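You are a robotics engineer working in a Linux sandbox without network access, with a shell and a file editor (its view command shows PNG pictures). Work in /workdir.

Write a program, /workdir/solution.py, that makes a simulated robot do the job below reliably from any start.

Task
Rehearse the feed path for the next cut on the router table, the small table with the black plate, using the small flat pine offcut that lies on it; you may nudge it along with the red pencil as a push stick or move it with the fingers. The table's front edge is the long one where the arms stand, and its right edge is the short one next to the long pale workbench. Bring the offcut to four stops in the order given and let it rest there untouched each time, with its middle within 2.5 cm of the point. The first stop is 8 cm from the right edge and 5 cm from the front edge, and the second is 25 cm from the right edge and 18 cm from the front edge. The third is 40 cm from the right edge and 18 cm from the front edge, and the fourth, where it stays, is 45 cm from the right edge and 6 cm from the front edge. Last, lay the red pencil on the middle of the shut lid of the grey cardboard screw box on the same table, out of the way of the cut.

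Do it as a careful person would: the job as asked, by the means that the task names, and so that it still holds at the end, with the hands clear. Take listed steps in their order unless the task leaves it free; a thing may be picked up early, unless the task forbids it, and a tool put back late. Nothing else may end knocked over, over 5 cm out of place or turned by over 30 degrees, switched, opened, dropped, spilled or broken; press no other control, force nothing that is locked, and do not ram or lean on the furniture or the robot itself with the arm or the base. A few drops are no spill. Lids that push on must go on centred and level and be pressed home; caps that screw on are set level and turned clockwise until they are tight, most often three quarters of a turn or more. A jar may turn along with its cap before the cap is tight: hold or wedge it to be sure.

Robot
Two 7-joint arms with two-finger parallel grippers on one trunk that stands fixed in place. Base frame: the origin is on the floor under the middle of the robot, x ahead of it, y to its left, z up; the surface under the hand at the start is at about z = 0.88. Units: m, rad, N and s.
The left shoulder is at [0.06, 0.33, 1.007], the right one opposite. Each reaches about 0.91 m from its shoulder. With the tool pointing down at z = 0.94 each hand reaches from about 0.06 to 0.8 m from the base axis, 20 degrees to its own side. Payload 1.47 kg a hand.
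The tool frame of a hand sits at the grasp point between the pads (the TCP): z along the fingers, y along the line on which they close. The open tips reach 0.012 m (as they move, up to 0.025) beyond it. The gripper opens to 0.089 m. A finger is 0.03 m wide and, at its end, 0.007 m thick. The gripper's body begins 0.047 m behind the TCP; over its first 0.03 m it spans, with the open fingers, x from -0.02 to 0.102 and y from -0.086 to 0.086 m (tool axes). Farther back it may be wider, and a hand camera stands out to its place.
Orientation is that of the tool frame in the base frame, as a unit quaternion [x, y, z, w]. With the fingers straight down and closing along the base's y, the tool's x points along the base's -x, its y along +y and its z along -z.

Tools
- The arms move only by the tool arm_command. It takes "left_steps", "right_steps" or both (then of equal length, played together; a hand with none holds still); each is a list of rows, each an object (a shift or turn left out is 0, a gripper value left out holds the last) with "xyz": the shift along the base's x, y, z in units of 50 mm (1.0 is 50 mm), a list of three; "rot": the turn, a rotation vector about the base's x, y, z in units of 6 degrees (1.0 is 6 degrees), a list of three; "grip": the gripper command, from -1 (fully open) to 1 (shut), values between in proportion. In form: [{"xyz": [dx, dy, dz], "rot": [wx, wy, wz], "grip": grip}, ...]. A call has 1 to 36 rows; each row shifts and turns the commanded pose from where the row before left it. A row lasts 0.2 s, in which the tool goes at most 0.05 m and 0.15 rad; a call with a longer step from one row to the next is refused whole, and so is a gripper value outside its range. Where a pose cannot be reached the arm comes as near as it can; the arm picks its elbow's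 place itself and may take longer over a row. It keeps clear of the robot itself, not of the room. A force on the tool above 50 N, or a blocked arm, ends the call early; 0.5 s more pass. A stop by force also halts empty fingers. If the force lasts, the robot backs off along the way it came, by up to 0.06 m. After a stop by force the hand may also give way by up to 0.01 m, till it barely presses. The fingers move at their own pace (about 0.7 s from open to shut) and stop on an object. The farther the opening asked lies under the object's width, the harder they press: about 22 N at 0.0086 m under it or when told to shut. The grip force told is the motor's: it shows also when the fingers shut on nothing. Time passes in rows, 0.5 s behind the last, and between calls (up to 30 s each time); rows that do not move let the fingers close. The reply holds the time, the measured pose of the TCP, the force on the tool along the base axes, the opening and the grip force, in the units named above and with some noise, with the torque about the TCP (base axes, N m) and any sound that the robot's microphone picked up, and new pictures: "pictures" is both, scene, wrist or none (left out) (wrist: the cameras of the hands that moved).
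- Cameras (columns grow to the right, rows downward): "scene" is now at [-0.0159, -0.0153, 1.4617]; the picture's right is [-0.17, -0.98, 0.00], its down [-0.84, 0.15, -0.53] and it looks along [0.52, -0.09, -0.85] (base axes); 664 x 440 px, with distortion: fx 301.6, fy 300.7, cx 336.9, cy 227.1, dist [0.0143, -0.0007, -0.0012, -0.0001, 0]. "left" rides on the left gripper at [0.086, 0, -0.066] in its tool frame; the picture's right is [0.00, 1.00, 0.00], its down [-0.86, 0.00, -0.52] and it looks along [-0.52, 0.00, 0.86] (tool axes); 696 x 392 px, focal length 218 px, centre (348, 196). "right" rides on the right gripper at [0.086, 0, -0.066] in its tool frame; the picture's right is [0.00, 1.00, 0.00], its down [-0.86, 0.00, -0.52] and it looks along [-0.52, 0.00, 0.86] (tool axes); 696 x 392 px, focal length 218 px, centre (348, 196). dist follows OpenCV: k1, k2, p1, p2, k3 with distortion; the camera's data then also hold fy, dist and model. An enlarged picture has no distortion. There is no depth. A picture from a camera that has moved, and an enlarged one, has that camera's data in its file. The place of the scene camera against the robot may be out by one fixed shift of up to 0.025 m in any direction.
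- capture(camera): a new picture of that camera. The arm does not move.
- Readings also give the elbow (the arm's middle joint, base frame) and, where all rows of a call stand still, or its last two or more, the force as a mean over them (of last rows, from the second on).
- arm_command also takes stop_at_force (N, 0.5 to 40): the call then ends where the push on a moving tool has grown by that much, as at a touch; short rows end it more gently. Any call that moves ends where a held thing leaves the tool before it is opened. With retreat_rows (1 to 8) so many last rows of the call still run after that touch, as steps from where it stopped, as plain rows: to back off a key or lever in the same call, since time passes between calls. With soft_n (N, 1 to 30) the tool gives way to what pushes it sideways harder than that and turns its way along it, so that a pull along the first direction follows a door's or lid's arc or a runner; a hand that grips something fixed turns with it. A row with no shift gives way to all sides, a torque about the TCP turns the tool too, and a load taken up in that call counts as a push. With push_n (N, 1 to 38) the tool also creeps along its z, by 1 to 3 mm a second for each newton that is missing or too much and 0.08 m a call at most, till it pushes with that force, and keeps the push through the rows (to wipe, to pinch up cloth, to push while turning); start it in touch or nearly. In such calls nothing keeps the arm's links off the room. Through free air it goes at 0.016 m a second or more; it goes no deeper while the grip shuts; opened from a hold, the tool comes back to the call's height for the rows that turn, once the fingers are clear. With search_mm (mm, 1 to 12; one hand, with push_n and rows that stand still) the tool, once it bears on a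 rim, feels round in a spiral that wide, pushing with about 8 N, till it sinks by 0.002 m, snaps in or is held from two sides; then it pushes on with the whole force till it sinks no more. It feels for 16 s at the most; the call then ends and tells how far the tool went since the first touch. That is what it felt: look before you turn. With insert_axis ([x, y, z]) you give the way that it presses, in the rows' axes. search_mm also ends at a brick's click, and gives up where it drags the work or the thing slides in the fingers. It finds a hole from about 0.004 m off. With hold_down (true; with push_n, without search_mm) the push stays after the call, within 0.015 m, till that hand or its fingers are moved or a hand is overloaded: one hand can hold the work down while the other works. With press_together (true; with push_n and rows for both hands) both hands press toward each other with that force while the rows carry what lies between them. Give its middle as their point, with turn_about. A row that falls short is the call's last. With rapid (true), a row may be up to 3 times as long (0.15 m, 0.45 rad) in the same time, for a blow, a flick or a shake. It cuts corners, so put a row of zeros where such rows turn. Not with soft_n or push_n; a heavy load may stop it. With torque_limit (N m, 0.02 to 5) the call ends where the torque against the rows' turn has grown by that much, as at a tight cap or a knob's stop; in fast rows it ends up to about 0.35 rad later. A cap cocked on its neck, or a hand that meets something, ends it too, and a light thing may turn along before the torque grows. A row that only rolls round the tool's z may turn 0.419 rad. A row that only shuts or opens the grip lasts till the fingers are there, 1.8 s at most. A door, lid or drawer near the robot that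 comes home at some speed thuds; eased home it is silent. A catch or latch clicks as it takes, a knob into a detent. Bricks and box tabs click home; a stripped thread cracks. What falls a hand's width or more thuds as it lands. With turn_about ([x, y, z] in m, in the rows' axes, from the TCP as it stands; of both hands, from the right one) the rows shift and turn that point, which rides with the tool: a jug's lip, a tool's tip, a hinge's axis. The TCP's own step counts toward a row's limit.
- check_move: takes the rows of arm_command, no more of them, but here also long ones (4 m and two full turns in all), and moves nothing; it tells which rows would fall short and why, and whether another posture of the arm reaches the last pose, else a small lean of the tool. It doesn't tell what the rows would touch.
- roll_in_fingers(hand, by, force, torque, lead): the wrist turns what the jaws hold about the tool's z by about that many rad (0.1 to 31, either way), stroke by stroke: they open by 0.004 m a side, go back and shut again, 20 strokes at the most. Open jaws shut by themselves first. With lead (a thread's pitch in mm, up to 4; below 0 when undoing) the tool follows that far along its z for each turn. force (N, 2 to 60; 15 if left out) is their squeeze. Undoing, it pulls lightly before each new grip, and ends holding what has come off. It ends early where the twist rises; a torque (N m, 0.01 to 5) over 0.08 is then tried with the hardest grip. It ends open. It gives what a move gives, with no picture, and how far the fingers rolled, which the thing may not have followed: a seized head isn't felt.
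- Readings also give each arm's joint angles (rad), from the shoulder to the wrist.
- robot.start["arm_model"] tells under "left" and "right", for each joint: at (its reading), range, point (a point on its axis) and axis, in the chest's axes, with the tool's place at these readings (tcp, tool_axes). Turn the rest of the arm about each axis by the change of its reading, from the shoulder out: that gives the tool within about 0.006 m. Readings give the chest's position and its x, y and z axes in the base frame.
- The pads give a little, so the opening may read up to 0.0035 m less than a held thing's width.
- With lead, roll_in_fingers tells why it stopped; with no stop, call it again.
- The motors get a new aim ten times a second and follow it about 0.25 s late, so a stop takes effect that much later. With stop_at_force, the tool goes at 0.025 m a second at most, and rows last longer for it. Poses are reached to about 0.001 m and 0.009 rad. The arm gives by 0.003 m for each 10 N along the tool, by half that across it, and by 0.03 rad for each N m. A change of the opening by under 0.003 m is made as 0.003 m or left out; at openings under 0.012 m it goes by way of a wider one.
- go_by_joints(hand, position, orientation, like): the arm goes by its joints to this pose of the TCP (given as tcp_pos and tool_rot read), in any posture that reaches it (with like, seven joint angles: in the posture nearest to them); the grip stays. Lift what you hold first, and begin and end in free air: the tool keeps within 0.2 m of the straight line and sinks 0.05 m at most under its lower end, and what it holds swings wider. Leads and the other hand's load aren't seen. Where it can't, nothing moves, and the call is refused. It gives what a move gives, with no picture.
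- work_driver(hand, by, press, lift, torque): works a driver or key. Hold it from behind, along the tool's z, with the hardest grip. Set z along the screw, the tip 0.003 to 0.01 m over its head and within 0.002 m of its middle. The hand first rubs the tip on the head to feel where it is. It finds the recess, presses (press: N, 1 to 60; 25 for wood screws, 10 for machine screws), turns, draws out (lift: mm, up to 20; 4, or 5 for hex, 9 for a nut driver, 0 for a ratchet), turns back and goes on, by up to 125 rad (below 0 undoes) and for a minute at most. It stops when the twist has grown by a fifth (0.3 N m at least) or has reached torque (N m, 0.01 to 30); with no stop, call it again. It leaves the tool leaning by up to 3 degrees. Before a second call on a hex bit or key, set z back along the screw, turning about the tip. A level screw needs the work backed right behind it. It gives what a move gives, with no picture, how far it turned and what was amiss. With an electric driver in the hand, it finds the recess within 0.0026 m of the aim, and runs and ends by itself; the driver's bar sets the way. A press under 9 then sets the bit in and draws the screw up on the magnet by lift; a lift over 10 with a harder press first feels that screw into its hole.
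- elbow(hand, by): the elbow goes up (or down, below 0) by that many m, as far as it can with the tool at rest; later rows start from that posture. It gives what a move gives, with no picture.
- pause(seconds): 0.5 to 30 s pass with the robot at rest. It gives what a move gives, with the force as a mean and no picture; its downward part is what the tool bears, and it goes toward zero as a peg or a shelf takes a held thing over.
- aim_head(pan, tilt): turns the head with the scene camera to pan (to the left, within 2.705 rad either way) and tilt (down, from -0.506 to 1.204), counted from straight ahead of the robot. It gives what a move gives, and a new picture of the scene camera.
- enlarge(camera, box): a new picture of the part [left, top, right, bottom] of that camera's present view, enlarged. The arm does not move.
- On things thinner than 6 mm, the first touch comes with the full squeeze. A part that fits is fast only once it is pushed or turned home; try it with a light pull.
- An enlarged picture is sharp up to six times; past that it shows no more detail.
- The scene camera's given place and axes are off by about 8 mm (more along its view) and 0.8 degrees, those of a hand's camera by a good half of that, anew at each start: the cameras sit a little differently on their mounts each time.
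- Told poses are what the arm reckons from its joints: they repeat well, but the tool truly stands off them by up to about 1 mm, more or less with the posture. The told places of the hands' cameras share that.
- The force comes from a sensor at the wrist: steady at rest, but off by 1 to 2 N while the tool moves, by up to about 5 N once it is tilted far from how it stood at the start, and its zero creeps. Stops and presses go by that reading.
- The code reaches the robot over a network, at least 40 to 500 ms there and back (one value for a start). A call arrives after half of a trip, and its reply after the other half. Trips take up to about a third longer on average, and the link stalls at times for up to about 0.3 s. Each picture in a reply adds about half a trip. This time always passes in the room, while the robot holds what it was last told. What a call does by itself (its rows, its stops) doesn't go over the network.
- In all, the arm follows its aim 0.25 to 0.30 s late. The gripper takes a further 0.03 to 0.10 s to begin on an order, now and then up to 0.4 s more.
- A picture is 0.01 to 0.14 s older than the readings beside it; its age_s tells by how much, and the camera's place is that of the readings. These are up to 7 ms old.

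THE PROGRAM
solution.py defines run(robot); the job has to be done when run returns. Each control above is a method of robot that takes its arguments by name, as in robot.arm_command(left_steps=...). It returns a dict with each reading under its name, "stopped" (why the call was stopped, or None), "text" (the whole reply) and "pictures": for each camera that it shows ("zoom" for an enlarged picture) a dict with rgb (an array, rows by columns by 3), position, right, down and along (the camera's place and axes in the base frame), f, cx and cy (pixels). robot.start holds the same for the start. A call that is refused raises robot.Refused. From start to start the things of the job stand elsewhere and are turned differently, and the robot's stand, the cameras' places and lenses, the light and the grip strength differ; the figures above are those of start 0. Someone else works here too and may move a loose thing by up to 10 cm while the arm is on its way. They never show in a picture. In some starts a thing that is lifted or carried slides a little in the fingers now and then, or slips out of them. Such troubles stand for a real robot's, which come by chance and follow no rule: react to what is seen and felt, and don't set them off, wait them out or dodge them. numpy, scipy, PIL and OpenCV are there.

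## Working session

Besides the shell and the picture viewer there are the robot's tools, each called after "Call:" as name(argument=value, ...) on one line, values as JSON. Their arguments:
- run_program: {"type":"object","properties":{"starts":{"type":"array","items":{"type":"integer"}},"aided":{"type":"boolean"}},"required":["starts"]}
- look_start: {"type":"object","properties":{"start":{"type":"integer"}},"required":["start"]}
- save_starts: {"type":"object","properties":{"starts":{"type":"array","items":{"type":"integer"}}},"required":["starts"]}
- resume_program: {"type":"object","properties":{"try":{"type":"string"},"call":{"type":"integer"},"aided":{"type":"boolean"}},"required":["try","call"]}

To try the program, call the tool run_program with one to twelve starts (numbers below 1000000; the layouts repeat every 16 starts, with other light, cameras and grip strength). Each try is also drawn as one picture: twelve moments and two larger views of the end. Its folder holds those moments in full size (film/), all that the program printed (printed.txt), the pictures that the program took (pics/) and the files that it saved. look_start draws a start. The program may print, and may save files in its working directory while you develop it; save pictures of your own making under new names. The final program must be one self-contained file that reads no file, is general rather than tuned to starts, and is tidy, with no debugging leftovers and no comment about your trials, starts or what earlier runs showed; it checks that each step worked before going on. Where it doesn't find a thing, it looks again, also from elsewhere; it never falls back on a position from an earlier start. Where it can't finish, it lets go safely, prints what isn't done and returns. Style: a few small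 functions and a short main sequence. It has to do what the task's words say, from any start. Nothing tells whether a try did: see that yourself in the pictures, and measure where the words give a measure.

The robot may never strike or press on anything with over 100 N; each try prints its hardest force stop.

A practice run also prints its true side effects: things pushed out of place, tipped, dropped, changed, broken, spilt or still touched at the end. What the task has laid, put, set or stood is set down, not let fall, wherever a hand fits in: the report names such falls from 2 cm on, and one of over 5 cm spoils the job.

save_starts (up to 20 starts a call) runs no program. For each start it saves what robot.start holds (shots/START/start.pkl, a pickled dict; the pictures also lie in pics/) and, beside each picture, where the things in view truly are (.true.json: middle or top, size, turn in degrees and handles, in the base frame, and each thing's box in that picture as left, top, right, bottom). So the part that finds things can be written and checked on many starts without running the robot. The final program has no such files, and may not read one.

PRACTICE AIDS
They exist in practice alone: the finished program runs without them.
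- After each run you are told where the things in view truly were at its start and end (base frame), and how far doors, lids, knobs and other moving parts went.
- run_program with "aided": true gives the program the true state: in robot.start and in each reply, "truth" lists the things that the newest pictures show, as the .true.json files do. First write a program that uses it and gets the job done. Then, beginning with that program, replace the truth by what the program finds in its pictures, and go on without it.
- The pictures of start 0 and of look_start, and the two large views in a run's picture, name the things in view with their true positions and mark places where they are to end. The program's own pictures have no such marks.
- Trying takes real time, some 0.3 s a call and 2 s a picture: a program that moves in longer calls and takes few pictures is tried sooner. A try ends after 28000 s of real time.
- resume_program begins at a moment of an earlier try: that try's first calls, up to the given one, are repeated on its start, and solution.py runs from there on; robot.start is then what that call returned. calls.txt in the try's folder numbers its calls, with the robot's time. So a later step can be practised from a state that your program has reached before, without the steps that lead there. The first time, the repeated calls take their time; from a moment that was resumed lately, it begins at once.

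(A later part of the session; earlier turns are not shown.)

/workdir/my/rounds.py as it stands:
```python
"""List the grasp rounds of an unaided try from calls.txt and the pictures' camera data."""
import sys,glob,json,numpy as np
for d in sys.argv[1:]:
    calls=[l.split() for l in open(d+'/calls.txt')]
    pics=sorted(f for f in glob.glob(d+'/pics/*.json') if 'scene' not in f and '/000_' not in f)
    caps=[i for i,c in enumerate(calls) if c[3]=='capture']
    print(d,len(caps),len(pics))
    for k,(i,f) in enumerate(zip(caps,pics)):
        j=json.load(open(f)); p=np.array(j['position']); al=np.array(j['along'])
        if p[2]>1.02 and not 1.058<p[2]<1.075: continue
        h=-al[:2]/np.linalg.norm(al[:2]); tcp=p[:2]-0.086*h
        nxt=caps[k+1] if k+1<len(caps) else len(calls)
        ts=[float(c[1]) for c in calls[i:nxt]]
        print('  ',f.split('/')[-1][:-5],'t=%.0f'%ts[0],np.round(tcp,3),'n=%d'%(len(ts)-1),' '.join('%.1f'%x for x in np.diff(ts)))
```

Call:
run_program(starts=[1048,1049,1050,1051,1052,1053,1054,1055])

```text
start 1048: the program ran to its end; ended at 286 s after 153 calls; force stops 0; side effects: none; picture: runs/034_start1048/film.png
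truly, at the start (base frame, m): pine scrap middle [0.46, 0.137, 0.889], turned 5.0 degrees; router table front edge top [0.25, 0.05, 0.88], turned -90.0 degrees; black insert plate top [0.4, 0.05, 0.88], turned -90.0 degrees; router table top top [0.4, 0.05, 0.88], turned -90.0 degrees; pencil middle [0.477, -0.018, 0.884], turned -88.0 degrees; screw box lid middle [0.601, -0.239, 0.945], turned to -0.0 degrees (shut 0.0, open 150.0); front right corner plate screw middle [0.337, -0.093, 0.873], slid to -0.0 (shut 0.0, open 0.008); front right middle plate screw middle [0.337, 0.003, 0.873], slid to -0.0 (shut 0.0, open 0.008); front left corner plate screw middle [0.338, 0.195, 0.873], slid to -0.0 (shut 0.0, open 0.008); front left middle plate screw middle [0.338, 0.099, 0.873], slid to -0.0 (shut 0.0, open 0.008); screw box middle [0.592, -0.238, 0.912], turned -96.0 degrees; cream driver bit middle [0.557, 0.183, 0.909], turned to -0.0 degrees (shut 0.0, open 360.0); cream driver trigger middle [0.61, 0.235, 0.911], slid to -0.0 (shut 0.0, open 0.008); impact driver middle [0.633, 0.248, 0.915], turned -85.0 degrees; five amp hour battery middle [0.616, 0.36, 0.917], turned -85.0 degrees
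truly, at the end (base frame, m): pine scrap middle [0.263, 0.149, 0.889], turned 90.0 degrees; router table front edge top [0.25, 0.05, 0.88], turned -90.0 degrees; black insert plate top [0.4, 0.05, 0.88], turned -90.0 degrees; router table top top [0.4, 0.05, 0.88], turned -90.0 degrees; pencil middle [0.603, -0.234, 0.95], turned -96.0 degrees; screw box lid middle [0.601, -0.239, 0.945], turned to -0.0 degrees (shut 0.0, open 150.0); thick pine board middle [0.39, -0.61, 0.897], turned -87.0 degrees; five amp hour battery middle [0.616, 0.36, 0.917], turned -85.0 degrees; grey rag middle [0.617, -0.567, 0.908], its own corners [[0.582, -0.505, 0.885], [0.681, -0.577, 0.887], [0.522, -0.68, 0.915], [0.654, -0.543, 0.944]], 20% lying open; screw box middle [0.592, -0.238, 0.912], turned -96.0 degrees; cream driver trigger middle [0.61, 0.235, 0.911], slid to -0.0 (shut 0.0, open 0.008); cream driver bit middle [0.557, 0.183, 0.909], turned to -0.0 degrees (shut 0.0, open 360.0); router speed dial middle [0.636, -0.71, 0.97], turned to 120.0 degrees (shut 0.0, open 240.0); trim router middle [0.637, -0.75, 1.024], turned 180.0 degrees; impact driver middle [0.633, 0.248, 0.915], turned -85.0 degrees; router switch middle [0.599, -0.75, 0.964], slid to -0.0 (shut 0.0, open 0.009)
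truly, parts that move: screw box lid turns from 0 (shut) to 150 (open) degrees: -0 at the start, -0 to -0 on the way, -0 at the end; front right corner plate screw slides from 0 (shut) to 8 (open) mm: -0 at the start, -0 to -0 on the way, -0 at the end; front right middle plate screw slides from 0 (shut) to 8 (open) mm: -0 at the start, -0 to -0 on the way, -0 at the end; front left corner plate screw slides from 0 (shut) to 8 (open) mm: -0 at the start, -0 to -0 on the way, -0 at the end; front left middle plate screw slides from 0 (shut) to 8 (open) mm: -0 at the start, -0 to -0 on the way, -0 at the end; cream driver bit turns from 0 (shut) to 360 (open) degrees: -0 at the start, -0 to -0 on the way, -0 at the end; cream driver trigger slides from 0 (shut) to 8 (open) mm: -0 at the start, -0 to -0 on the way, -0 at the end; router speed dial turns from 0 (shut) to 240 (open) degrees: 120 at the start, 120 to 120 on the way, 120 at the end
stop 1: 8.1 cm from the right edge, 5.0 cm from the front edge
stop 2: 24.9 cm from the right edge, 17.8 cm from the front edge
stop 3: 40.2 cm from the right edge, 17.9 cm from the front edge
stop 4: 45.2 cm from the right edge, 5.8 cm from the front edge

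start 1049: the program ran to its end; ended at 434 s after 241 calls; force stops 0; side effects: none; picture: runs/034_start1049/film.png
truly, at the start (base frame, m): pine scrap middle [0.403, -0.083, 0.889], turned -90.0 degrees; router table front edge top [0.3, 0.05, 0.88], turned -90.0 degrees; black insert plate top [0.45, 0.05, 0.88], turned -90.0 degrees; router table top top [0.45, 0.05, 0.88], turned -90.0 degrees; pencil middle [0.339, -0.221, 0.884], turned -19.0 degrees; screw box lid middle [0.651, -0.239, 0.945], turned to -0.0 degrees (shut 0.0, open 150.0); cream driver bit middle [0.607, 0.183, 0.909], turned to -0.0 degrees (shut 0.0, open 360.0); screw box middle [0.642, -0.238, 0.912], turned -96.0 degrees; cream driver trigger middle [0.66, 0.235, 0.911], slid to -0.0 (shut 0.0, open 0.008); impact driver middle [0.683, 0.248, 0.915], turned -85.0 degrees; five amp hour battery middle [0.666, 0.36, 0.917], turned -85.0 degrees
truly, at the end (base frame, m): pine scrap middle [0.316, 0.146, 0.889], turned -90.0 degrees; router table front edge top [0.3, 0.05, 0.88], turned -90.0 degrees; black insert plate top [0.45, 0.05, 0.88], turned -90.0 degrees; router table top top [0.45, 0.05, 0.88], turned -90.0 degrees; pencil middle [0.653, -0.244, 0.95], turned 84.0 degrees; screw box lid middle [0.651, -0.239, 0.945], turned to -0.0 degrees (shut 0.0, open 150.0); thick pine board middle [0.44, -0.61, 0.897], turned -87.0 degrees; five amp hour battery middle [0.666, 0.36, 0.917], turned -85.0 degrees; grey rag middle [0.667, -0.567, 0.908], its own corners [[0.632, -0.505, 0.885], [0.731, -0.577, 0.887], [0.572, -0.68, 0.915], [0.704, -0.543, 0.944]], 20% lying open; screw box middle [0.642, -0.238, 0.912], turned -96.0 degrees
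truly, parts that move: screw box lid turns from 0 (shut) to 150 (open) degrees: -0 at the start, -0 to -0 on the way, -0 at the end; cream driver bit turns from 0 (shut) to 360 (open) degrees: -0 at the start, -0 to -0 on the way, -0 at the end; cream driver trigger slides from 0 (shut) to 8 (open) mm: -0 at the start, -0 to -0 on the way, -0 at the end; back right corner plate screw slides from 0 (shut) to 8 (open) mm: -0 at the start, -0 to -0 on the way, -0 at the end; right side plate screw slides from 0 (shut) to 8 (open) mm: -0 at the start, -0 to -0 on the way, -0 at the end; front right middle plate screw slides from 0 (shut) to 8 (open) mm: -0 at the start, -0 to -0 on the way, -0 at the end; front left middle plate screw slides from 0 (shut) to 8 (open) mm: -0 at the start, -0 to -0 on the way, -0 at the end; back right middle plate screw slides from 0 (shut) to 8 (open) mm: -0 at the start, -0 to -0 on the way, -0 at the end
stop 1: 7.8 cm from the right edge, 5.1 cm from the front edge
stop 2: 25.0 cm from the right edge, 18.3 cm from the front edge
stop 3: 40.2 cm from the right edge, 18.2 cm from the front edge
stop 4: 44.9 cm from the right edge, 6.1 cm from the front edge

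start 1050: the program ran to its end; ended at 370 s after 161 calls; force stops 0; side effects: none; picture: runs/034_start1050/film.png
truly, at the start (base frame, m): pine scrap middle [0.506, 0.12, 0.889], turned 88.0 degrees; router table front edge top [0.25, 0.05, 0.88], turned -90.0 degrees; black insert plate top [0.4, 0.05, 0.88], turned -90.0 degrees; router table top top [0.4, 0.05, 0.88], turned -90.0 degrees; pencil middle [0.31, -0.197, 0.884], turned -53.0 degrees; screw box lid middle [0.601, -0.239, 0.945], turned to -0.0 degrees (shut 0.0, open 150.0); front left middle plate screw middle [0.338, 0.099, 0.873], slid to -0.0 (shut 0.0, open 0.008); front left corner plate screw middle [0.338, 0.195, 0.873], slid to -0.0 (shut 0.0, open 0.008); front right middle plate screw middle [0.337, 0.003, 0.873], slid to -0.0 (shut 0.0, open 0.008); front right corner plate screw middle [0.337, -0.093, 0.873], slid to -0.0 (shut 0.0, open 0.008); cream driver bit middle [0.557, 0.183, 0.909], turned to -0.0 degrees (shut 0.0, open 360.0); cream driver trigger middle [0.61, 0.235, 0.911], slid to -0.0 (shut 0.0, open 0.008); screw box middle [0.592, -0.238, 0.912], turned -96.0 degrees; impact driver middle [0.633, 0.248, 0.915], turned -85.0 degrees; five amp hour battery middle [0.616, 0.36, 0.917], turned -85.0 degrees
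truly, at the end (base frame, m): pine scrap middle [0.265, 0.149, 0.889], turned 90.0 degrees; router table front edge top [0.25, 0.05, 0.88], turned -90.0 degrees; black insert plate top [0.4, 0.05, 0.88], turned -90.0 degrees; router table top top [0.4, 0.05, 0.88], turned -90.0 degrees; pencil middle [0.6, -0.243, 0.95], turned 84.0 degrees; screw box lid middle [0.601, -0.239, 0.945], turned to -0.0 degrees (shut 0.0, open 150.0); thick pine board middle [0.39, -0.61, 0.897], turned -87.0 degrees; five amp hour battery middle [0.616, 0.36, 0.917], turned -85.0 degrees; grey rag middle [0.617, -0.567, 0.908], its own corners [[0.582, -0.505, 0.885], [0.681, -0.577, 0.887], [0.522, -0.68, 0.915], [0.654, -0.543, 0.944]], 20% lying open; front left corner plate screw middle [0.338, 0.195, 0.873], slid to -0.0 (shut 0.0, open 0.008); screw box middle [0.592, -0.238, 0.912], turned -96.0 degrees; cream driver trigger middle [0.61, 0.235, 0.911], slid to -0.0 (shut 0.0, open 0.008); cream driver bit middle [0.557, 0.183, 0.909], turned to -0.0 degrees (shut 0.0, open 360.0); router speed dial middle [0.636, -0.71, 0.97], turned to 120.0 degrees (shut 0.0, open 240.0); trim router middle [0.637, -0.75, 1.024], turned 180.0 degrees; impact driver middle [0.633, 0.248, 0.915], turned -85.0 degrees
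truly, parts that move: screw box lid turns from 0 (shut) to 150 (open) degrees: -0 at the start, -0 to -0 on the way, -0 at the end; front left middle plate screw slides from 0 (shut) to 8 (open) mm: -0 at the start, -0 to -0 on the way, -0 at the end; front left corner plate screw slides from 0 (shut) to 8 (open) mm: -0 at the start, -0 to -0 on the way, -0 at the end; front right middle plate screw slides from 0 (shut) to 8 (open) mm: -0 at the start, -0 to -0 on the way, -0 at the end; front right corner plate screw slides from 0 (shut) to 8 (open) mm: -0 at the start, -0 to -0 on the way, -0 at the end; cream driver bit turns from 0 (shut) to 360 (open) degrees: -0 at the start, -0 to -0 on the way, -0 at the end; cream driver trigger slides from 0 (shut) to 8 (open) mm: -0 at the start, -0 to -0 on the way, -0 at the end; router speed dial turns from 0 (shut) to 240 (open) degrees: 120 at the start, 120 to 120 on the way, 120 at the end
stop 1: 8.1 cm from the right edge, 5.0 cm from the front edge
stop 2: 24.9 cm from the right edge, 17.9 cm from the front edge
stop 3: 40.2 cm from the right edge, 17.7 cm from the front edge
stop 4: 45.0 cm from the right edge, 5.9 cm from the front edge

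start 1051: the program ran to its end; ended at 366 s after 161 calls; force stops 0; side effects: none; picture: runs/034_start1051/film.png
truly, at the start (base frame, m): pine scrap middle [0.328, 0.011, 0.889], turned -93.0 degrees; router table front edge top [0.3, 0.05, 0.88], turned -90.0 degrees; black insert plate top [0.45, 0.05, 0.88], turned -90.0 degrees; router table top top [0.45, 0.05, 0.88], turned -90.0 degrees; pencil middle [0.351, -0.186, 0.884], turned 100.0 degrees; screw box lid middle [0.651, -0.239, 0.945], turned to -0.0 degrees (shut 0.0, open 150.0); cream driver bit middle [0.607, 0.183, 0.909], turned to -0.0 degrees (shut 0.0, open 360.0); screw box middle [0.642, -0.238, 0.912], turned -96.0 degrees; cream driver trigger middle [0.66, 0.235, 0.911], slid to -0.0 (shut 0.0, open 0.008); impact driver middle [0.683, 0.248, 0.915], turned -85.0 degrees; thick pine board middle [0.44, -0.61, 0.897], turned -87.0 degrees
truly, at the end (base frame, m): pine scrap middle [0.315, 0.148, 0.889], turned -90.0 degrees; router table front edge top [0.3, 0.05, 0.88], turned -90.0 degrees; black insert plate top [0.45, 0.05, 0.88], turned -90.0 degrees; router table top top [0.45, 0.05, 0.88], turned -90.0 degrees; pencil middle [0.65, -0.243, 0.95], turned 84.0 degrees; screw box lid middle [0.651, -0.239, 0.945], turned to -0.0 degrees (shut 0.0, open 150.0); thick pine board middle [0.44, -0.61, 0.897], turned -87.0 degrees; five amp hour battery middle [0.666, 0.36, 0.917], turned -85.0 degrees; grey rag middle [0.667, -0.567, 0.908], its own corners [[0.632, -0.505, 0.885], [0.731, -0.577, 0.887], [0.572, -0.68, 0.915], [0.704, -0.543, 0.944]], 20% lying open
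truly, parts that move: screw box lid turns from 0 (shut) to 150 (open) degrees: -0 at the start, -0 to -0 on the way, -0 at the end; cream driver bit turns from 0 (shut) to 360 (open) degrees: -0 at the start, -0 to -0 on the way, -0 at the end; cream driver trigger slides from 0 (shut) to 8 (open) mm: -0 at the start, -0 to -0 on the way, -0 at the end; chamfer bit turns from 0 (shut) to 360 (open) degrees: -0 at the start, -0 to -0 on the way, -0 at the end; front right corner plate screw slides from 0 (shut) to 8 (open) mm: -0 at the start, -0 to -0 on the way, -0 at the end; right side plate screw slides from 0 (shut) to 8 (open) mm: -0 at the start, -0 to -0 on the way, -0 at the end; back right corner plate screw slides from 0 (shut) to 8 (open) mm: -0 at the start, -0 to -0 on the way, -0 at the end; front right middle plate screw slides from 0 (shut) to 8 (open) mm: -0 at the start, -0 to -0 on the way, -0 at the end
stop 1: 8.0 cm from the right edge, 5.1 cm from the front edge
stop 2: 25.1 cm from the right edge, 18.2 cm from the front edge
stop 3: 40.3 cm from the right edge, 18.1 cm from the front edge
stop 4: 45.0 cm from the right edge, 5.9 cm from the front edge

start 1052: the program ran to its end; ended at 333 s after 170 calls; force stops 0; side effects: none; picture: runs/034_start1052/film.png
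truly, at the start (base frame, m): pine scrap middle [0.545, 0.178, 0.889], turned 7.0 degrees; router table front edge top [0.3, 0.05, 0.88], turned -90.0 degrees; black insert plate top [0.45, 0.05, 0.88], turned -90.0 degrees; router table top top [0.45, 0.05, 0.88], turned -90.0 degrees; pencil middle [0.437, -0.202, 0.884], turned -171.0 degrees; screw box lid middle [0.651, -0.239, 0.945], turned to -0.0 degrees (shut 0.0, open 150.0); cream driver bit middle [0.607, 0.183, 0.909], turned to -0.0 degrees (shut 0.0, open 360.0); cream driver trigger middle [0.66, 0.235, 0.911], slid to -0.0 (shut 0.0, open 0.008); screw box middle [0.642, -0.238, 0.912], turned -96.0 degrees; impact driver middle [0.683, 0.248, 0.915], turned -85.0 degrees; five amp hour battery middle [0.666, 0.36, 0.917], turned -85.0 degrees
truly, at the end (base frame, m): pine scrap middle [0.313, 0.149, 0.889], turned 90.0 degrees; router table front edge top [0.3, 0.05, 0.88], turned -90.0 degrees; black insert plate top [0.45, 0.05, 0.88], turned -90.0 degrees; router table top top [0.45, 0.05, 0.88], turned -90.0 degrees; pencil middle [0.654, -0.235, 0.95], turned -96.0 degrees; screw box lid middle [0.651, -0.239, 0.945], turned to -0.0 degrees (shut 0.0, open 150.0); thick pine board middle [0.44, -0.61, 0.897], turned -87.0 degrees; five amp hour battery middle [0.666, 0.36, 0.917], turned -85.0 degrees; left side plate screw middle [0.499, 0.194, 0.873], slid to -0.0 (shut 0.0, open 0.008); grey rag middle [0.667, -0.567, 0.908], its own corners [[0.632, -0.505, 0.885], [0.731, -0.577, 0.887], [0.572, -0.68, 0.915], [0.704, -0.543, 0.944]], 20% lying open
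truly, parts that move: screw box lid turns from 0 (shut) to 150 (open) degrees: -0 at the start, -0 to -0 on the way, -0 at the end; cream driver bit turns from 0 (shut) to 360 (open) degrees: -0 at the start, -0 to -0 on the way, -0 at the end; cream driver trigger slides from 0 (shut) to 8 (open) mm: -0 at the start, -0 to -0 on the way, -0 at the end; chamfer bit turns from 0 (shut) to 360 (open) degrees: -0 at the start, -0 to -0 on the way, -0 at the end; front right corner plate screw slides from 0 (shut) to 8 (open) mm: -0 at the start, -0 to -0 on the way, -0 at the end; right side plate screw slides from 0 (shut) to 8 (open) mm: -0 at the start, -0 to -0 on the way, -0 at the end; front right middle plate screw slides from 0 (shut) to 8 (open) mm: -0 at the start, -0 to -0 on the way, -0 at the end; left side plate screw slides from 0 (shut) to 8 (open) mm: -0 at the start, -0 to -0 on the way, -0 at the end
stop 1: 7.9 cm from the right edge, 4.9 cm from the front edge
stop 2: 25.1 cm from the right edge, 17.9 cm from the front edge
stop 3: 40.2 cm from the right edge, 17.8 cm from the front edge
stop 4: 45.2 cm from the right edge, 5.8 cm from the front edge

start 1053: the program ran to its end; ended at 323 s after 161 calls; force stops 0; side effects: none; picture: runs/034_start1053/film.png
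truly, at the start (base frame, m): pine scrap middle [0.468, 0.084, 0.889], turned -173.0 degrees; router table front edge top [0.35, 0.05, 0.88], turned -90.0 degrees; black insert plate top [0.5, 0.05, 0.88], turned -90.0 degrees; router table top top [0.5, 0.05, 0.88], turned -90.0 degrees; pencil middle [0.423, -0.204, 0.884], turned 70.0 degrees; screw box lid middle [0.701, -0.239, 0.945], turned to -0.0 degrees (shut 0.0, open 150.0); cream driver bit middle [0.657, 0.183, 0.909], turned to -0.0 degrees (shut 0.0, open 360.0); cream driver trigger middle [0.71, 0.235, 0.911], slid to -0.0 (shut 0.0, open 0.008)
truly, at the end (base frame, m): pine scrap middle [0.365, 0.149, 0.889], turned -90.0 degrees; router table front edge top [0.35, 0.05, 0.88], turned -90.0 degrees; black insert plate top [0.5, 0.05, 0.88], turned -90.0 degrees; router table top top [0.5, 0.05, 0.88], turned -90.0 degrees; pencil middle [0.699, -0.243, 0.95], turned 84.0 degrees; screw box lid middle [0.701, -0.239, 0.945], turned to -0.0 degrees (shut 0.0, open 150.0); thick pine board middle [0.49, -0.61, 0.897], turned -87.0 degrees
truly, parts that move: screw box lid turns from 0 (shut) to 150 (open) degrees: -0 at the start, -0 to -0 on the way, -0 at the end; cream driver bit turns from 0 (shut) to 360 (open) degrees: -0 at the start, -0 to -0 on the way, -0 at the end; cream driver trigger slides from 0 (shut) to 8 (open) mm: -0 at the start, -0 to -0 on the way, -0 at the end; front right corner plate screw slides from 0 (shut) to 8 (open) mm: -0 at the start, -0 to -0 on the way, -0 at the end; front right middle plate screw slides from 0 (shut) to 8 (open) mm: -0 at the start, -0 to -0 on the way, -0 at the end; front left corner plate screw slides from 0 (shut) to 8 (open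) mm: -0 at the start, -0 to -0 on the way, -0 at the end; left side plate screw slides from 0 (shut) to 8 (open) mm: -0 at the start, -0 to -0 on the way, -0 at the end; right side plate screw slides from 0 (shut) to 8 (open) mm: -0 at the start, -0 to -0 on the way, -0 at the end
stop 1: 8.2 cm from the right edge, 4.9 cm from the front edge
stop 2: 24.9 cm from the right edge, 18.1 cm from the front edge
stop 3: 40.2 cm from the right edge, 18.0 cm from the front edge
stop 4: 45.1 cm from the right edge, 5.9 cm from the front edge

start 1054: the program ran to its end; ended at 308 s after 161 calls; force stops 0; side effects: none; picture: runs/034_start1054/film.png
truly, at the start (base frame, m): pine scrap middle [0.498, -0.124, 0.889], turned -87.0 degrees; router table front edge top [0.25, 0.0, 0.88], turned -90.0 degrees; black insert plate top [0.4, 0.0, 0.88], turned -90.0 degrees; router table top top [0.4, 0.0, 0.88], turned -90.0 degrees; pencil middle [0.375, -0.324, 0.884], turned 169.0 degrees; screw box lid middle [0.601, -0.289, 0.945], turned to -0.0 degrees (shut 0.0, open 150.0); front left middle plate screw middle [0.338, 0.049, 0.873], slid to -0.0 (shut 0.0, open 0.008); front left corner plate screw middle [0.338, 0.145, 0.873], slid to -0.0 (shut 0.0, open 0.008); front right middle plate screw middle [0.337, -0.047, 0.873], slid to -0.0 (shut 0.0, open 0.008); cream driver bit middle [0.557, 0.133, 0.909], turned to -0.0 degrees (shut 0.0, open 360.0); front right corner plate screw middle [0.337, -0.143, 0.873], slid to -0.0 (shut 0.0, open 0.008); cream driver trigger middle [0.61, 0.185, 0.911], slid to -0.0 (shut 0.0, open 0.008); cream driver direction switch middle [0.631, 0.174, 0.907], slid to -0.004 (shut -0.004, open 0.004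); impact driver middle [0.633, 0.198, 0.915], turned -85.0 degrees; five amp hour battery middle [0.616, 0.31, 0.917], turned -85.0 degrees; screw box middle [0.592, -0.288, 0.912], turned -96.0 degrees
truly, at the end (base frame, m): pine scrap middle [0.265, 0.097, 0.889], turned -90.0 degrees; router table front edge top [0.25, 0.0, 0.88], turned -90.0 degrees; black insert plate top [0.4, 0.0, 0.88], turned -90.0 degrees; router table top top [0.4, 0.0, 0.88], turned -90.0 degrees; pencil middle [0.604, -0.284, 0.95], turned -96.0 degrees; screw box lid middle [0.601, -0.289, 0.945], turned to -0.0 degrees (shut 0.0, open 150.0); thick pine board middle [0.39, -0.66, 0.897], turned -87.0 degrees; five amp hour battery middle [0.616, 0.31, 0.917], turned -85.0 degrees; screw box middle [0.592, -0.288, 0.912], turned -96.0 degrees; grey rag middle [0.617, -0.617, 0.908], its own corners [[0.582, -0.555, 0.885], [0.681, -0.627, 0.887], [0.522, -0.73, 0.915], [0.654, -0.593, 0.944]], 20% lying open; front left corner plate screw middle [0.338, 0.145, 0.873], slid to -0.0 (shut 0.0, open 0.008); front right corner plate screw middle [0.337, -0.143, 0.873], slid to -0.0 (shut 0.0, open 0.008)
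truly, parts that move: screw box lid turns from 0 (shut) to 150 (open) degrees: -0 at the start, -0 to -0 on the way, -0 at the end; front left middle plate screw slides from 0 (shut) to 8 (open) mm: -0 at the start, -0 to -0 on the way, -0 at the end; front left corner plate screw slides from 0 (shut) to 8 (open) mm: -0 at the start, -0 to -0 on the way, -0 at the end; front right middle plate screw slides from 0 (shut) to 8 (open) mm: -0 at the start, -0 to -0 on the way, -0 at the end; cream driver bit turns from 0 (shut) to 360 (open) degrees: -0 at the start, -0 to -0 on the way, -0 at the end; front right corner plate screw slides from 0 (shut) to 8 (open) mm: -0 at the start, -0 to -0 on the way, -0 at the end; cream driver trigger slides from 0 (shut) to 8 (open) mm: -0 at the start, -0 to -0 on the way, -0 at the end; cream driver direction switch slides from -4 (shut) to 4 (open) mm: -4 at the start, -4 to -4 on the way, -4 at the end
stop 1: 8.1 cm from the right edge, 5.0 cm from the front edge
stop 2: 25.1 cm from the right edge, 18.1 cm from the front edge
stop 3: 40.2 cm from the right edge, 18.2 cm from the front edge
stop 4: 45.0 cm from the right edge, 6.0 cm from the front edge

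start 1055: the program ran to its end; ended at 326 s after 174 calls; force stops 0; side effects: none; picture: runs/034_start1055/film.png
truly, at the start (base frame, m): pine scrap middle [0.492, -0.07, 0.889], turned 83.0 degrees; router table front edge top [0.25, 0.05, 0.88], turned -90.0 degrees; black insert plate top [0.4, 0.05, 0.88], turned -90.0 degrees; router table top top [0.4, 0.05, 0.88], turned -90.0 degrees; pencil middle [0.305, -0.08, 0.884], turned -92.0 degrees; screw box lid middle [0.601, -0.239, 0.945], turned to -0.0 degrees (shut 0.0, open 150.0); front left middle plate screw middle [0.338, 0.099, 0.873], slid to -0.0 (shut 0.0, open 0.008); front right middle plate screw middle [0.337, 0.003, 0.873], slid to -0.0 (shut 0.0, open 0.008); front left corner plate screw middle [0.338, 0.195, 0.873], slid to -0.0 (shut 0.0, open 0.008); cream driver bit middle [0.557, 0.183, 0.909], turned to -0.0 degrees (shut 0.0, open 360.0); front right corner plate screw middle [0.337, -0.093, 0.873], slid to -0.0 (shut 0.0, open 0.008); cream driver trigger middle [0.61, 0.235, 0.911], slid to -0.0 (shut 0.0, open 0.008); screw box middle [0.592, -0.238, 0.912], turned -96.0 degrees; impact driver middle [0.633, 0.248, 0.915], turned -85.0 degrees; five amp hour battery middle [0.616, 0.361, 0.917], turned -85.0 degrees
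truly, at the end (base frame, m): pine scrap middle [0.264, 0.149, 0.889], turned 89.0 degrees; router table front edge top [0.25, 0.05, 0.88], turned -90.0 degrees; black insert plate top [0.4, 0.05, 0.88], turned -90.0 degrees; router table top top [0.4, 0.05, 0.88], turned -90.0 degrees; pencil middle [0.602, -0.233, 0.95], turned -96.0 degrees; screw box lid middle [0.601, -0.239, 0.945], turned to -0.0 degrees (shut 0.0, open 150.0); thick pine board middle [0.39, -0.61, 0.897], turned -87.0 degrees; five amp hour battery middle [0.616, 0.361, 0.917], turned -85.0 degrees; grey rag middle [0.617, -0.567, 0.908], its own corners [[0.582, -0.504, 0.885], [0.681, -0.576, 0.887], [0.522, -0.68, 0.915], [0.654, -0.543, 0.944]], 20% lying open; front left corner plate screw middle [0.338, 0.195, 0.873], slid to -0.0 (shut 0.0, open 0.008); screw box middle [0.592, -0.238, 0.912], turned -96.0 degrees; cream driver trigger middle [0.61, 0.235, 0.911], slid to -0.0 (shut 0.0, open 0.008); cream driver bit middle [0.557, 0.183, 0.909], turned to -0.0 degrees (shut 0.0, open 360.0); trim router middle [0.637, -0.75, 1.024], turned 180.0 degrees; router switch middle [0.599, -0.75, 0.964], slid to -0.0 (shut 0.0, open 0.009); impact driver middle [0.633, 0.248, 0.915], turned -85.0 degrees
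truly, parts that move: screw box lid turns from 0 (shut) to 150 (open) degrees: -0 at the start, -0 to -0 on the way, -0 at the end; front left middle plate screw slides from 0 (shut) to 8 (open) mm: -0 at the start, -0 to -0 on the way, -0 at the end; front right middle plate screw slides from 0 (shut) to 8 (open) mm: -0 at the start, -0 to -0 on the way, -0 at the end; front left corner plate screw slides from 0 (shut) to 8 (open) mm: -0 at the start, -0 to -0 on the way, -0 at the end; cream driver bit turns from 0 (shut) to 360 (open) degrees: -0 at the start, -0 to -0 on the way, -0 at the end; front right corner plate screw slides from 0 (shut) to 8 (open) mm: -0 at the start, -0 to -0 on the way, -0 at the end; cream driver trigger slides from 0 (shut) to 8 (open) mm: -0 at the start, -0 to -0 on the way, -0 at the end; router speed dial turns from 0 (shut) to 240 (open) degrees: 120 at the start, 120 to 120 on the way, 120 at the end
stop 1: 8.3 cm from the right edge, 4.8 cm from the front edge
stop 2: 25.1 cm from the right edge, 17.7 cm from the front edge
stop 3: 40.3 cm from the right edge, 17.8 cm from the front edge
stop 4: 45.2 cm from the right edge, 5.9 cm from the front edge
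```

```bash
cd /workdir; python3 my/rounds.py runs/033_start104[012] runs/034_start10{48,49,52,55} | sed 's/_right//; s/_left/L/' | cut -c1-105; for d in runs/033_* runs/034_*; do grep -l "Not done" $d/printed.txt; done; cmp solution.py my/final.py && cmp solution.py runs/034_start1055/solution.py && echo final-in-place; grep -nE "open\(|truth|pickle|imwrite" solution.py
```

```text
runs/033_start1040 45 45
   025 t=39 [ 0.339 -0.337] n=10 2.6 1.2 0.9 0.8 1.3 0.8 0.9 1.0 1.4 2.3
   048 t=63 [ 0.336 -0.336] n=12 2.6 1.2 0.9 0.8 1.1 11.9 3.5 1.4 0.8 1.1 1.4 3.4
   074 t=105 [ 0.244 -0.205] n=12 2.3 1.8 0.9 0.8 1.1 3.5 3.6 1.0 0.8 1.1 1.0 3.5
   103 t=142 [ 0.26  -0.271] n=11 2.3 1.8 0.8 0.9 1.1 3.8 0.9 0.8 1.0 1.7 3.4
   127 t=172 [ 0.306 -0.218] n=12 2.3 1.8 0.8 0.9 1.1 6.4 3.3 1.0 0.9 1.1 1.0 3.5
   154 t=214 [ 0.391 -0.102] n=12 2.4 1.8 1.1 0.8 1.2 6.6 2.6 1.3 1.0 1.0 1.1 3.4
   181 t=254 [0.391 0.048] n=12 2.3 1.8 0.9 0.8 1.2 5.9 3.3 1.1 0.8 1.0 1.1 3.4
   214 t=309 [ 0.48 -0.09] n=14 2.7 1.2 0.9 2.7 1.2 8.4 3.2 5.5 3.4 1.2 1.0 1.2 1.2 0.9
runs/033_start1041 45 45
   025 t=43 [ 0.303 -0.229] n=4 1.4 1.3 1.4 2.3
   041 t=62 [ 0.355 -0.235] n=12 2.9 1.4 1.1 1.1 1.3 9.2 3.6 1.4 1.1 1.2 1.4 3.6
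   068 t=105 [ 0.435 -0.014] n=11 2.6 2.0 1.1 1.1 1.4 0.6 1.1 1.0 1.2 1.7 3.5
   092 t=136 [ 0.431 -0.015] n=12 2.5 2.0 1.1 1.0 1.3 11.8 2.8 1.4 1.1 1.3 1.3 3.8
   120 t=187 [ 0.261 -0.22 ] n=12 2.5 2.0 1.1 1.0 1.3 9.3 3.1 1.2 1.1 1.2 1.2 3.6
   148 t=236 [ 0.388 -0.053] n=12 2.6 1.9 1.1 1.0 1.4 6.9 3.3 1.4 1.0 1.3 1.2 3.6
   175 t=281 [0.391 0.097] n=12 2.6 2.0 1.1 1.0 1.4 6.2 3.6 1.2 1.0 1.3 1.2 3.6
   208 t=343 [ 0.27  -0.046] n=14 3.0 1.4 1.1 1.1 1.4 12.0 3.6 5.6 3.5 1.2 1.1 1.4 1.4 1.0
runs/033_start1042 41 41
   025 t=39 [ 0.291 -0.157] n=11 2.5 1.2 0.8 0.7 1.1 5.7 0.8 0.8 1.0 1.4 3.3
   049 t=70 [0.555 0.048] n=12 2.2 1.7 0.8 5.7 1.1 13.2 3.4 1.2 0.7 1.0 1.0 3.4
   080 t=120 [ 0.257 -0.219] n=12 2.2 1.7 0.8 0.8 1.0 9.1 3.3 1.2 0.7 1.1 1.0 3.4
   109 t=162 [ 0.387 -0.052] n=12 2.3 1.7 0.8 0.7 1.1 6.9 2.1 1.1 1.0 0.9 1.0 3.4
   137 t=202 [0.389 0.099] n=11 2.3 1.7 0.8 0.8 1.1 4.2 0.8 0.8 1.0 1.4 3.3
   159 t=232 [0.309 0.132] n=12 2.2 1.7 0.8 0.8 1.0 2.5 3.4 1.2 0.8 0.9 1.4 3.4
   191 t=279 [ 0.272 -0.045] n=14 2.6 1.2 0.8 0.8 1.0 11.8 3.3 5.5 3.4 1.2 0.7 1.0 1.2 0.8
runs/034_start1048 37 37
   024 t=38 [0.459 0.14 ] n=4 1.2 1.0 1.0 2.2
   040 t=54 [0.403 0.148] n=12 2.3 2.1 0.8 0.8 1.1 16.4 3.2 1.2 0.8 1.0 1.1 3.4
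   071 t=103 [ 0.254 -0.216] n=12 2.3 1.7 0.8 0.8 1.1 9.1 3.2 1.0 0.8 1.0 1.0 3.4
   100 t=145 [ 0.384 -0.05 ] n=12 2.3 1.7 0.8 0.8 1.1 6.6 3.4 1.2 0.8 1.0 1.0 3.4
   128 t=185 [0.384 0.101] n=12 2.3 1.5 0.8 0.8 1.1 5.9 3.2 1.2 0.8 1.0 1.0 3.4
   162 t=240 [ 0.477 -0.02 ] n=14 2.7 1.1 0.8 2.7 1.9 9.0 3.2 5.4 3.3 1.0 0.8 1.0 1.2 0.8
runs/034_start1049 53 53
   025 t=40 [ 0.347 -0.224] n=11 2.7 1.2 0.9 0.9 1.6 3.0 0.9 0.9 1.1 1.5 1.8
   050 t=68 [ 0.378 -0.193] n=11 2.6 1.3 0.9 0.9 1.5 1.5 0.9 0.9 1.1 1.6 2.7
   074 t=96 [ 0.385 -0.185] n=12 2.7 1.2 0.9 0.9 1.6 8.9 4.7 1.1 0.9 1.1 1.4 3.5
   100 t=137 [ 0.406 -0.083] n=12 2.4 2.0 0.9 0.8 1.2 7.5 3.3 1.2 1.0 1.0 1.1 3.5
   128 t=180 [ 0.308 -0.223] n=11 2.5 1.8 0.9 1.0 1.2 3.8 0.8 0.9 1.2 1.4 3.5
   151 t=212 [ 0.35  -0.171] n=12 2.4 1.8 0.9 0.9 1.4 6.7 3.2 1.1 1.1 1.0 1.1 3.5
   178 t=255 [ 0.44  -0.053] n=12 2.5 1.8 0.9 0.9 1.2 6.7 3.4 1.1 0.9 1.1 1.1 3.4
   205 t=299 [0.44  0.098] n=11 2.5 1.8 0.9 0.9 1.2 5.4 0.9 1.0 1.1 1.5 3.5
   227 t=332 [0.341 0.141] n=12 2.5 1.9 0.9 0.8 1.2 1.7 3.2 1.1 1.0 1.1 1.1 3.5
   259 t=386 [ 0.528 -0.041] n=14 2.8 1.3 0.8 2.8 1.3 8.4 3.4 5.5 3.1 1.1 1.7 1.8 1.3 0.9
runs/034_start1052 40 40
   025 t=38 [ 0.431 -0.202] n=12 2.5 1.2 0.8 0.9 1.1 8.6 3.3 1.0 0.8 1.1 1.2 3.4
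   060L t=87 [0.543 0.177] n=14 2.3 1.8 0.8 3.5 1.2 18.0 3.5 1.1 0.9 1.2 1.0 1.0 2.5 2.7
   092 t=144 [ 0.303 -0.221] n=12 2.3 1.8 0.8 0.9 1.1 9.2 3.9 1.0 0.8 1.1 1.0 3.6
   120 t=190 [ 0.434 -0.051] n=12 2.4 1.8 0.8 0.9 1.1 6.6 3.2 1.0 0.9 1.0 1.0 3.4
   148 t=230 [0.432 0.098] n=12 2.4 1.8 0.8 0.8 1.2 5.9 3.4 1.3 1.0 1.0 1.1 3.4
   180 t=287 [ 0.313 -0.04 ] n=14 2.5 1.3 0.8 0.8 1.1 12.1 3.1 5.5 3.3 1.0 1.0 1.0 1.3 0.8
runs/034_start1055 41 41
   025 t=40 [ 0.301 -0.086] n=12 2.6 1.2 0.8 0.9 1.1 3.0 3.1 1.3 0.8 1.0 1.3 3.4
   051 t=72 [ 0.488 -0.07 ] n=12 2.3 1.9 0.8 3.3 1.1 9.8 3.4 1.2 0.9 1.0 1.0 3.5
   081 t=118 [ 0.249 -0.221] n=12 2.3 1.8 0.8 0.9 1.1 9.2 3.6 1.2 0.9 1.0 1.0 3.5
   110 t=162 [ 0.38  -0.053] n=4 1.4 1.0 1.1 3.4
   125 t=182 [ 0.452 -0.043] n=12 2.4 1.7 0.9 1.8 1.1 6.5 3.3 1.3 0.8 1.0 1.1 3.4
   153 t=225 [0.381 0.099] n=12 2.4 1.8 0.8 0.9 1.1 5.8 3.2 1.3 0.8 1.0 1.1 3.4
   185 t=280 [ 0.262 -0.042] n=14 2.6 1.3 1.0 0.8 1.2 12.0 3.3 5.3 3.1 1.0 0.9 1.0 1.2 0.9
final-in-place
398:    def in_the_open(self, place):
406:        out, facing = self.in_the_open(start), self.heading(hand, goal)
444:    return not pinned and gap(line, [offcut.xy, work.in_the_open(offcut), goal.xy]) < CLEARANCE
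```

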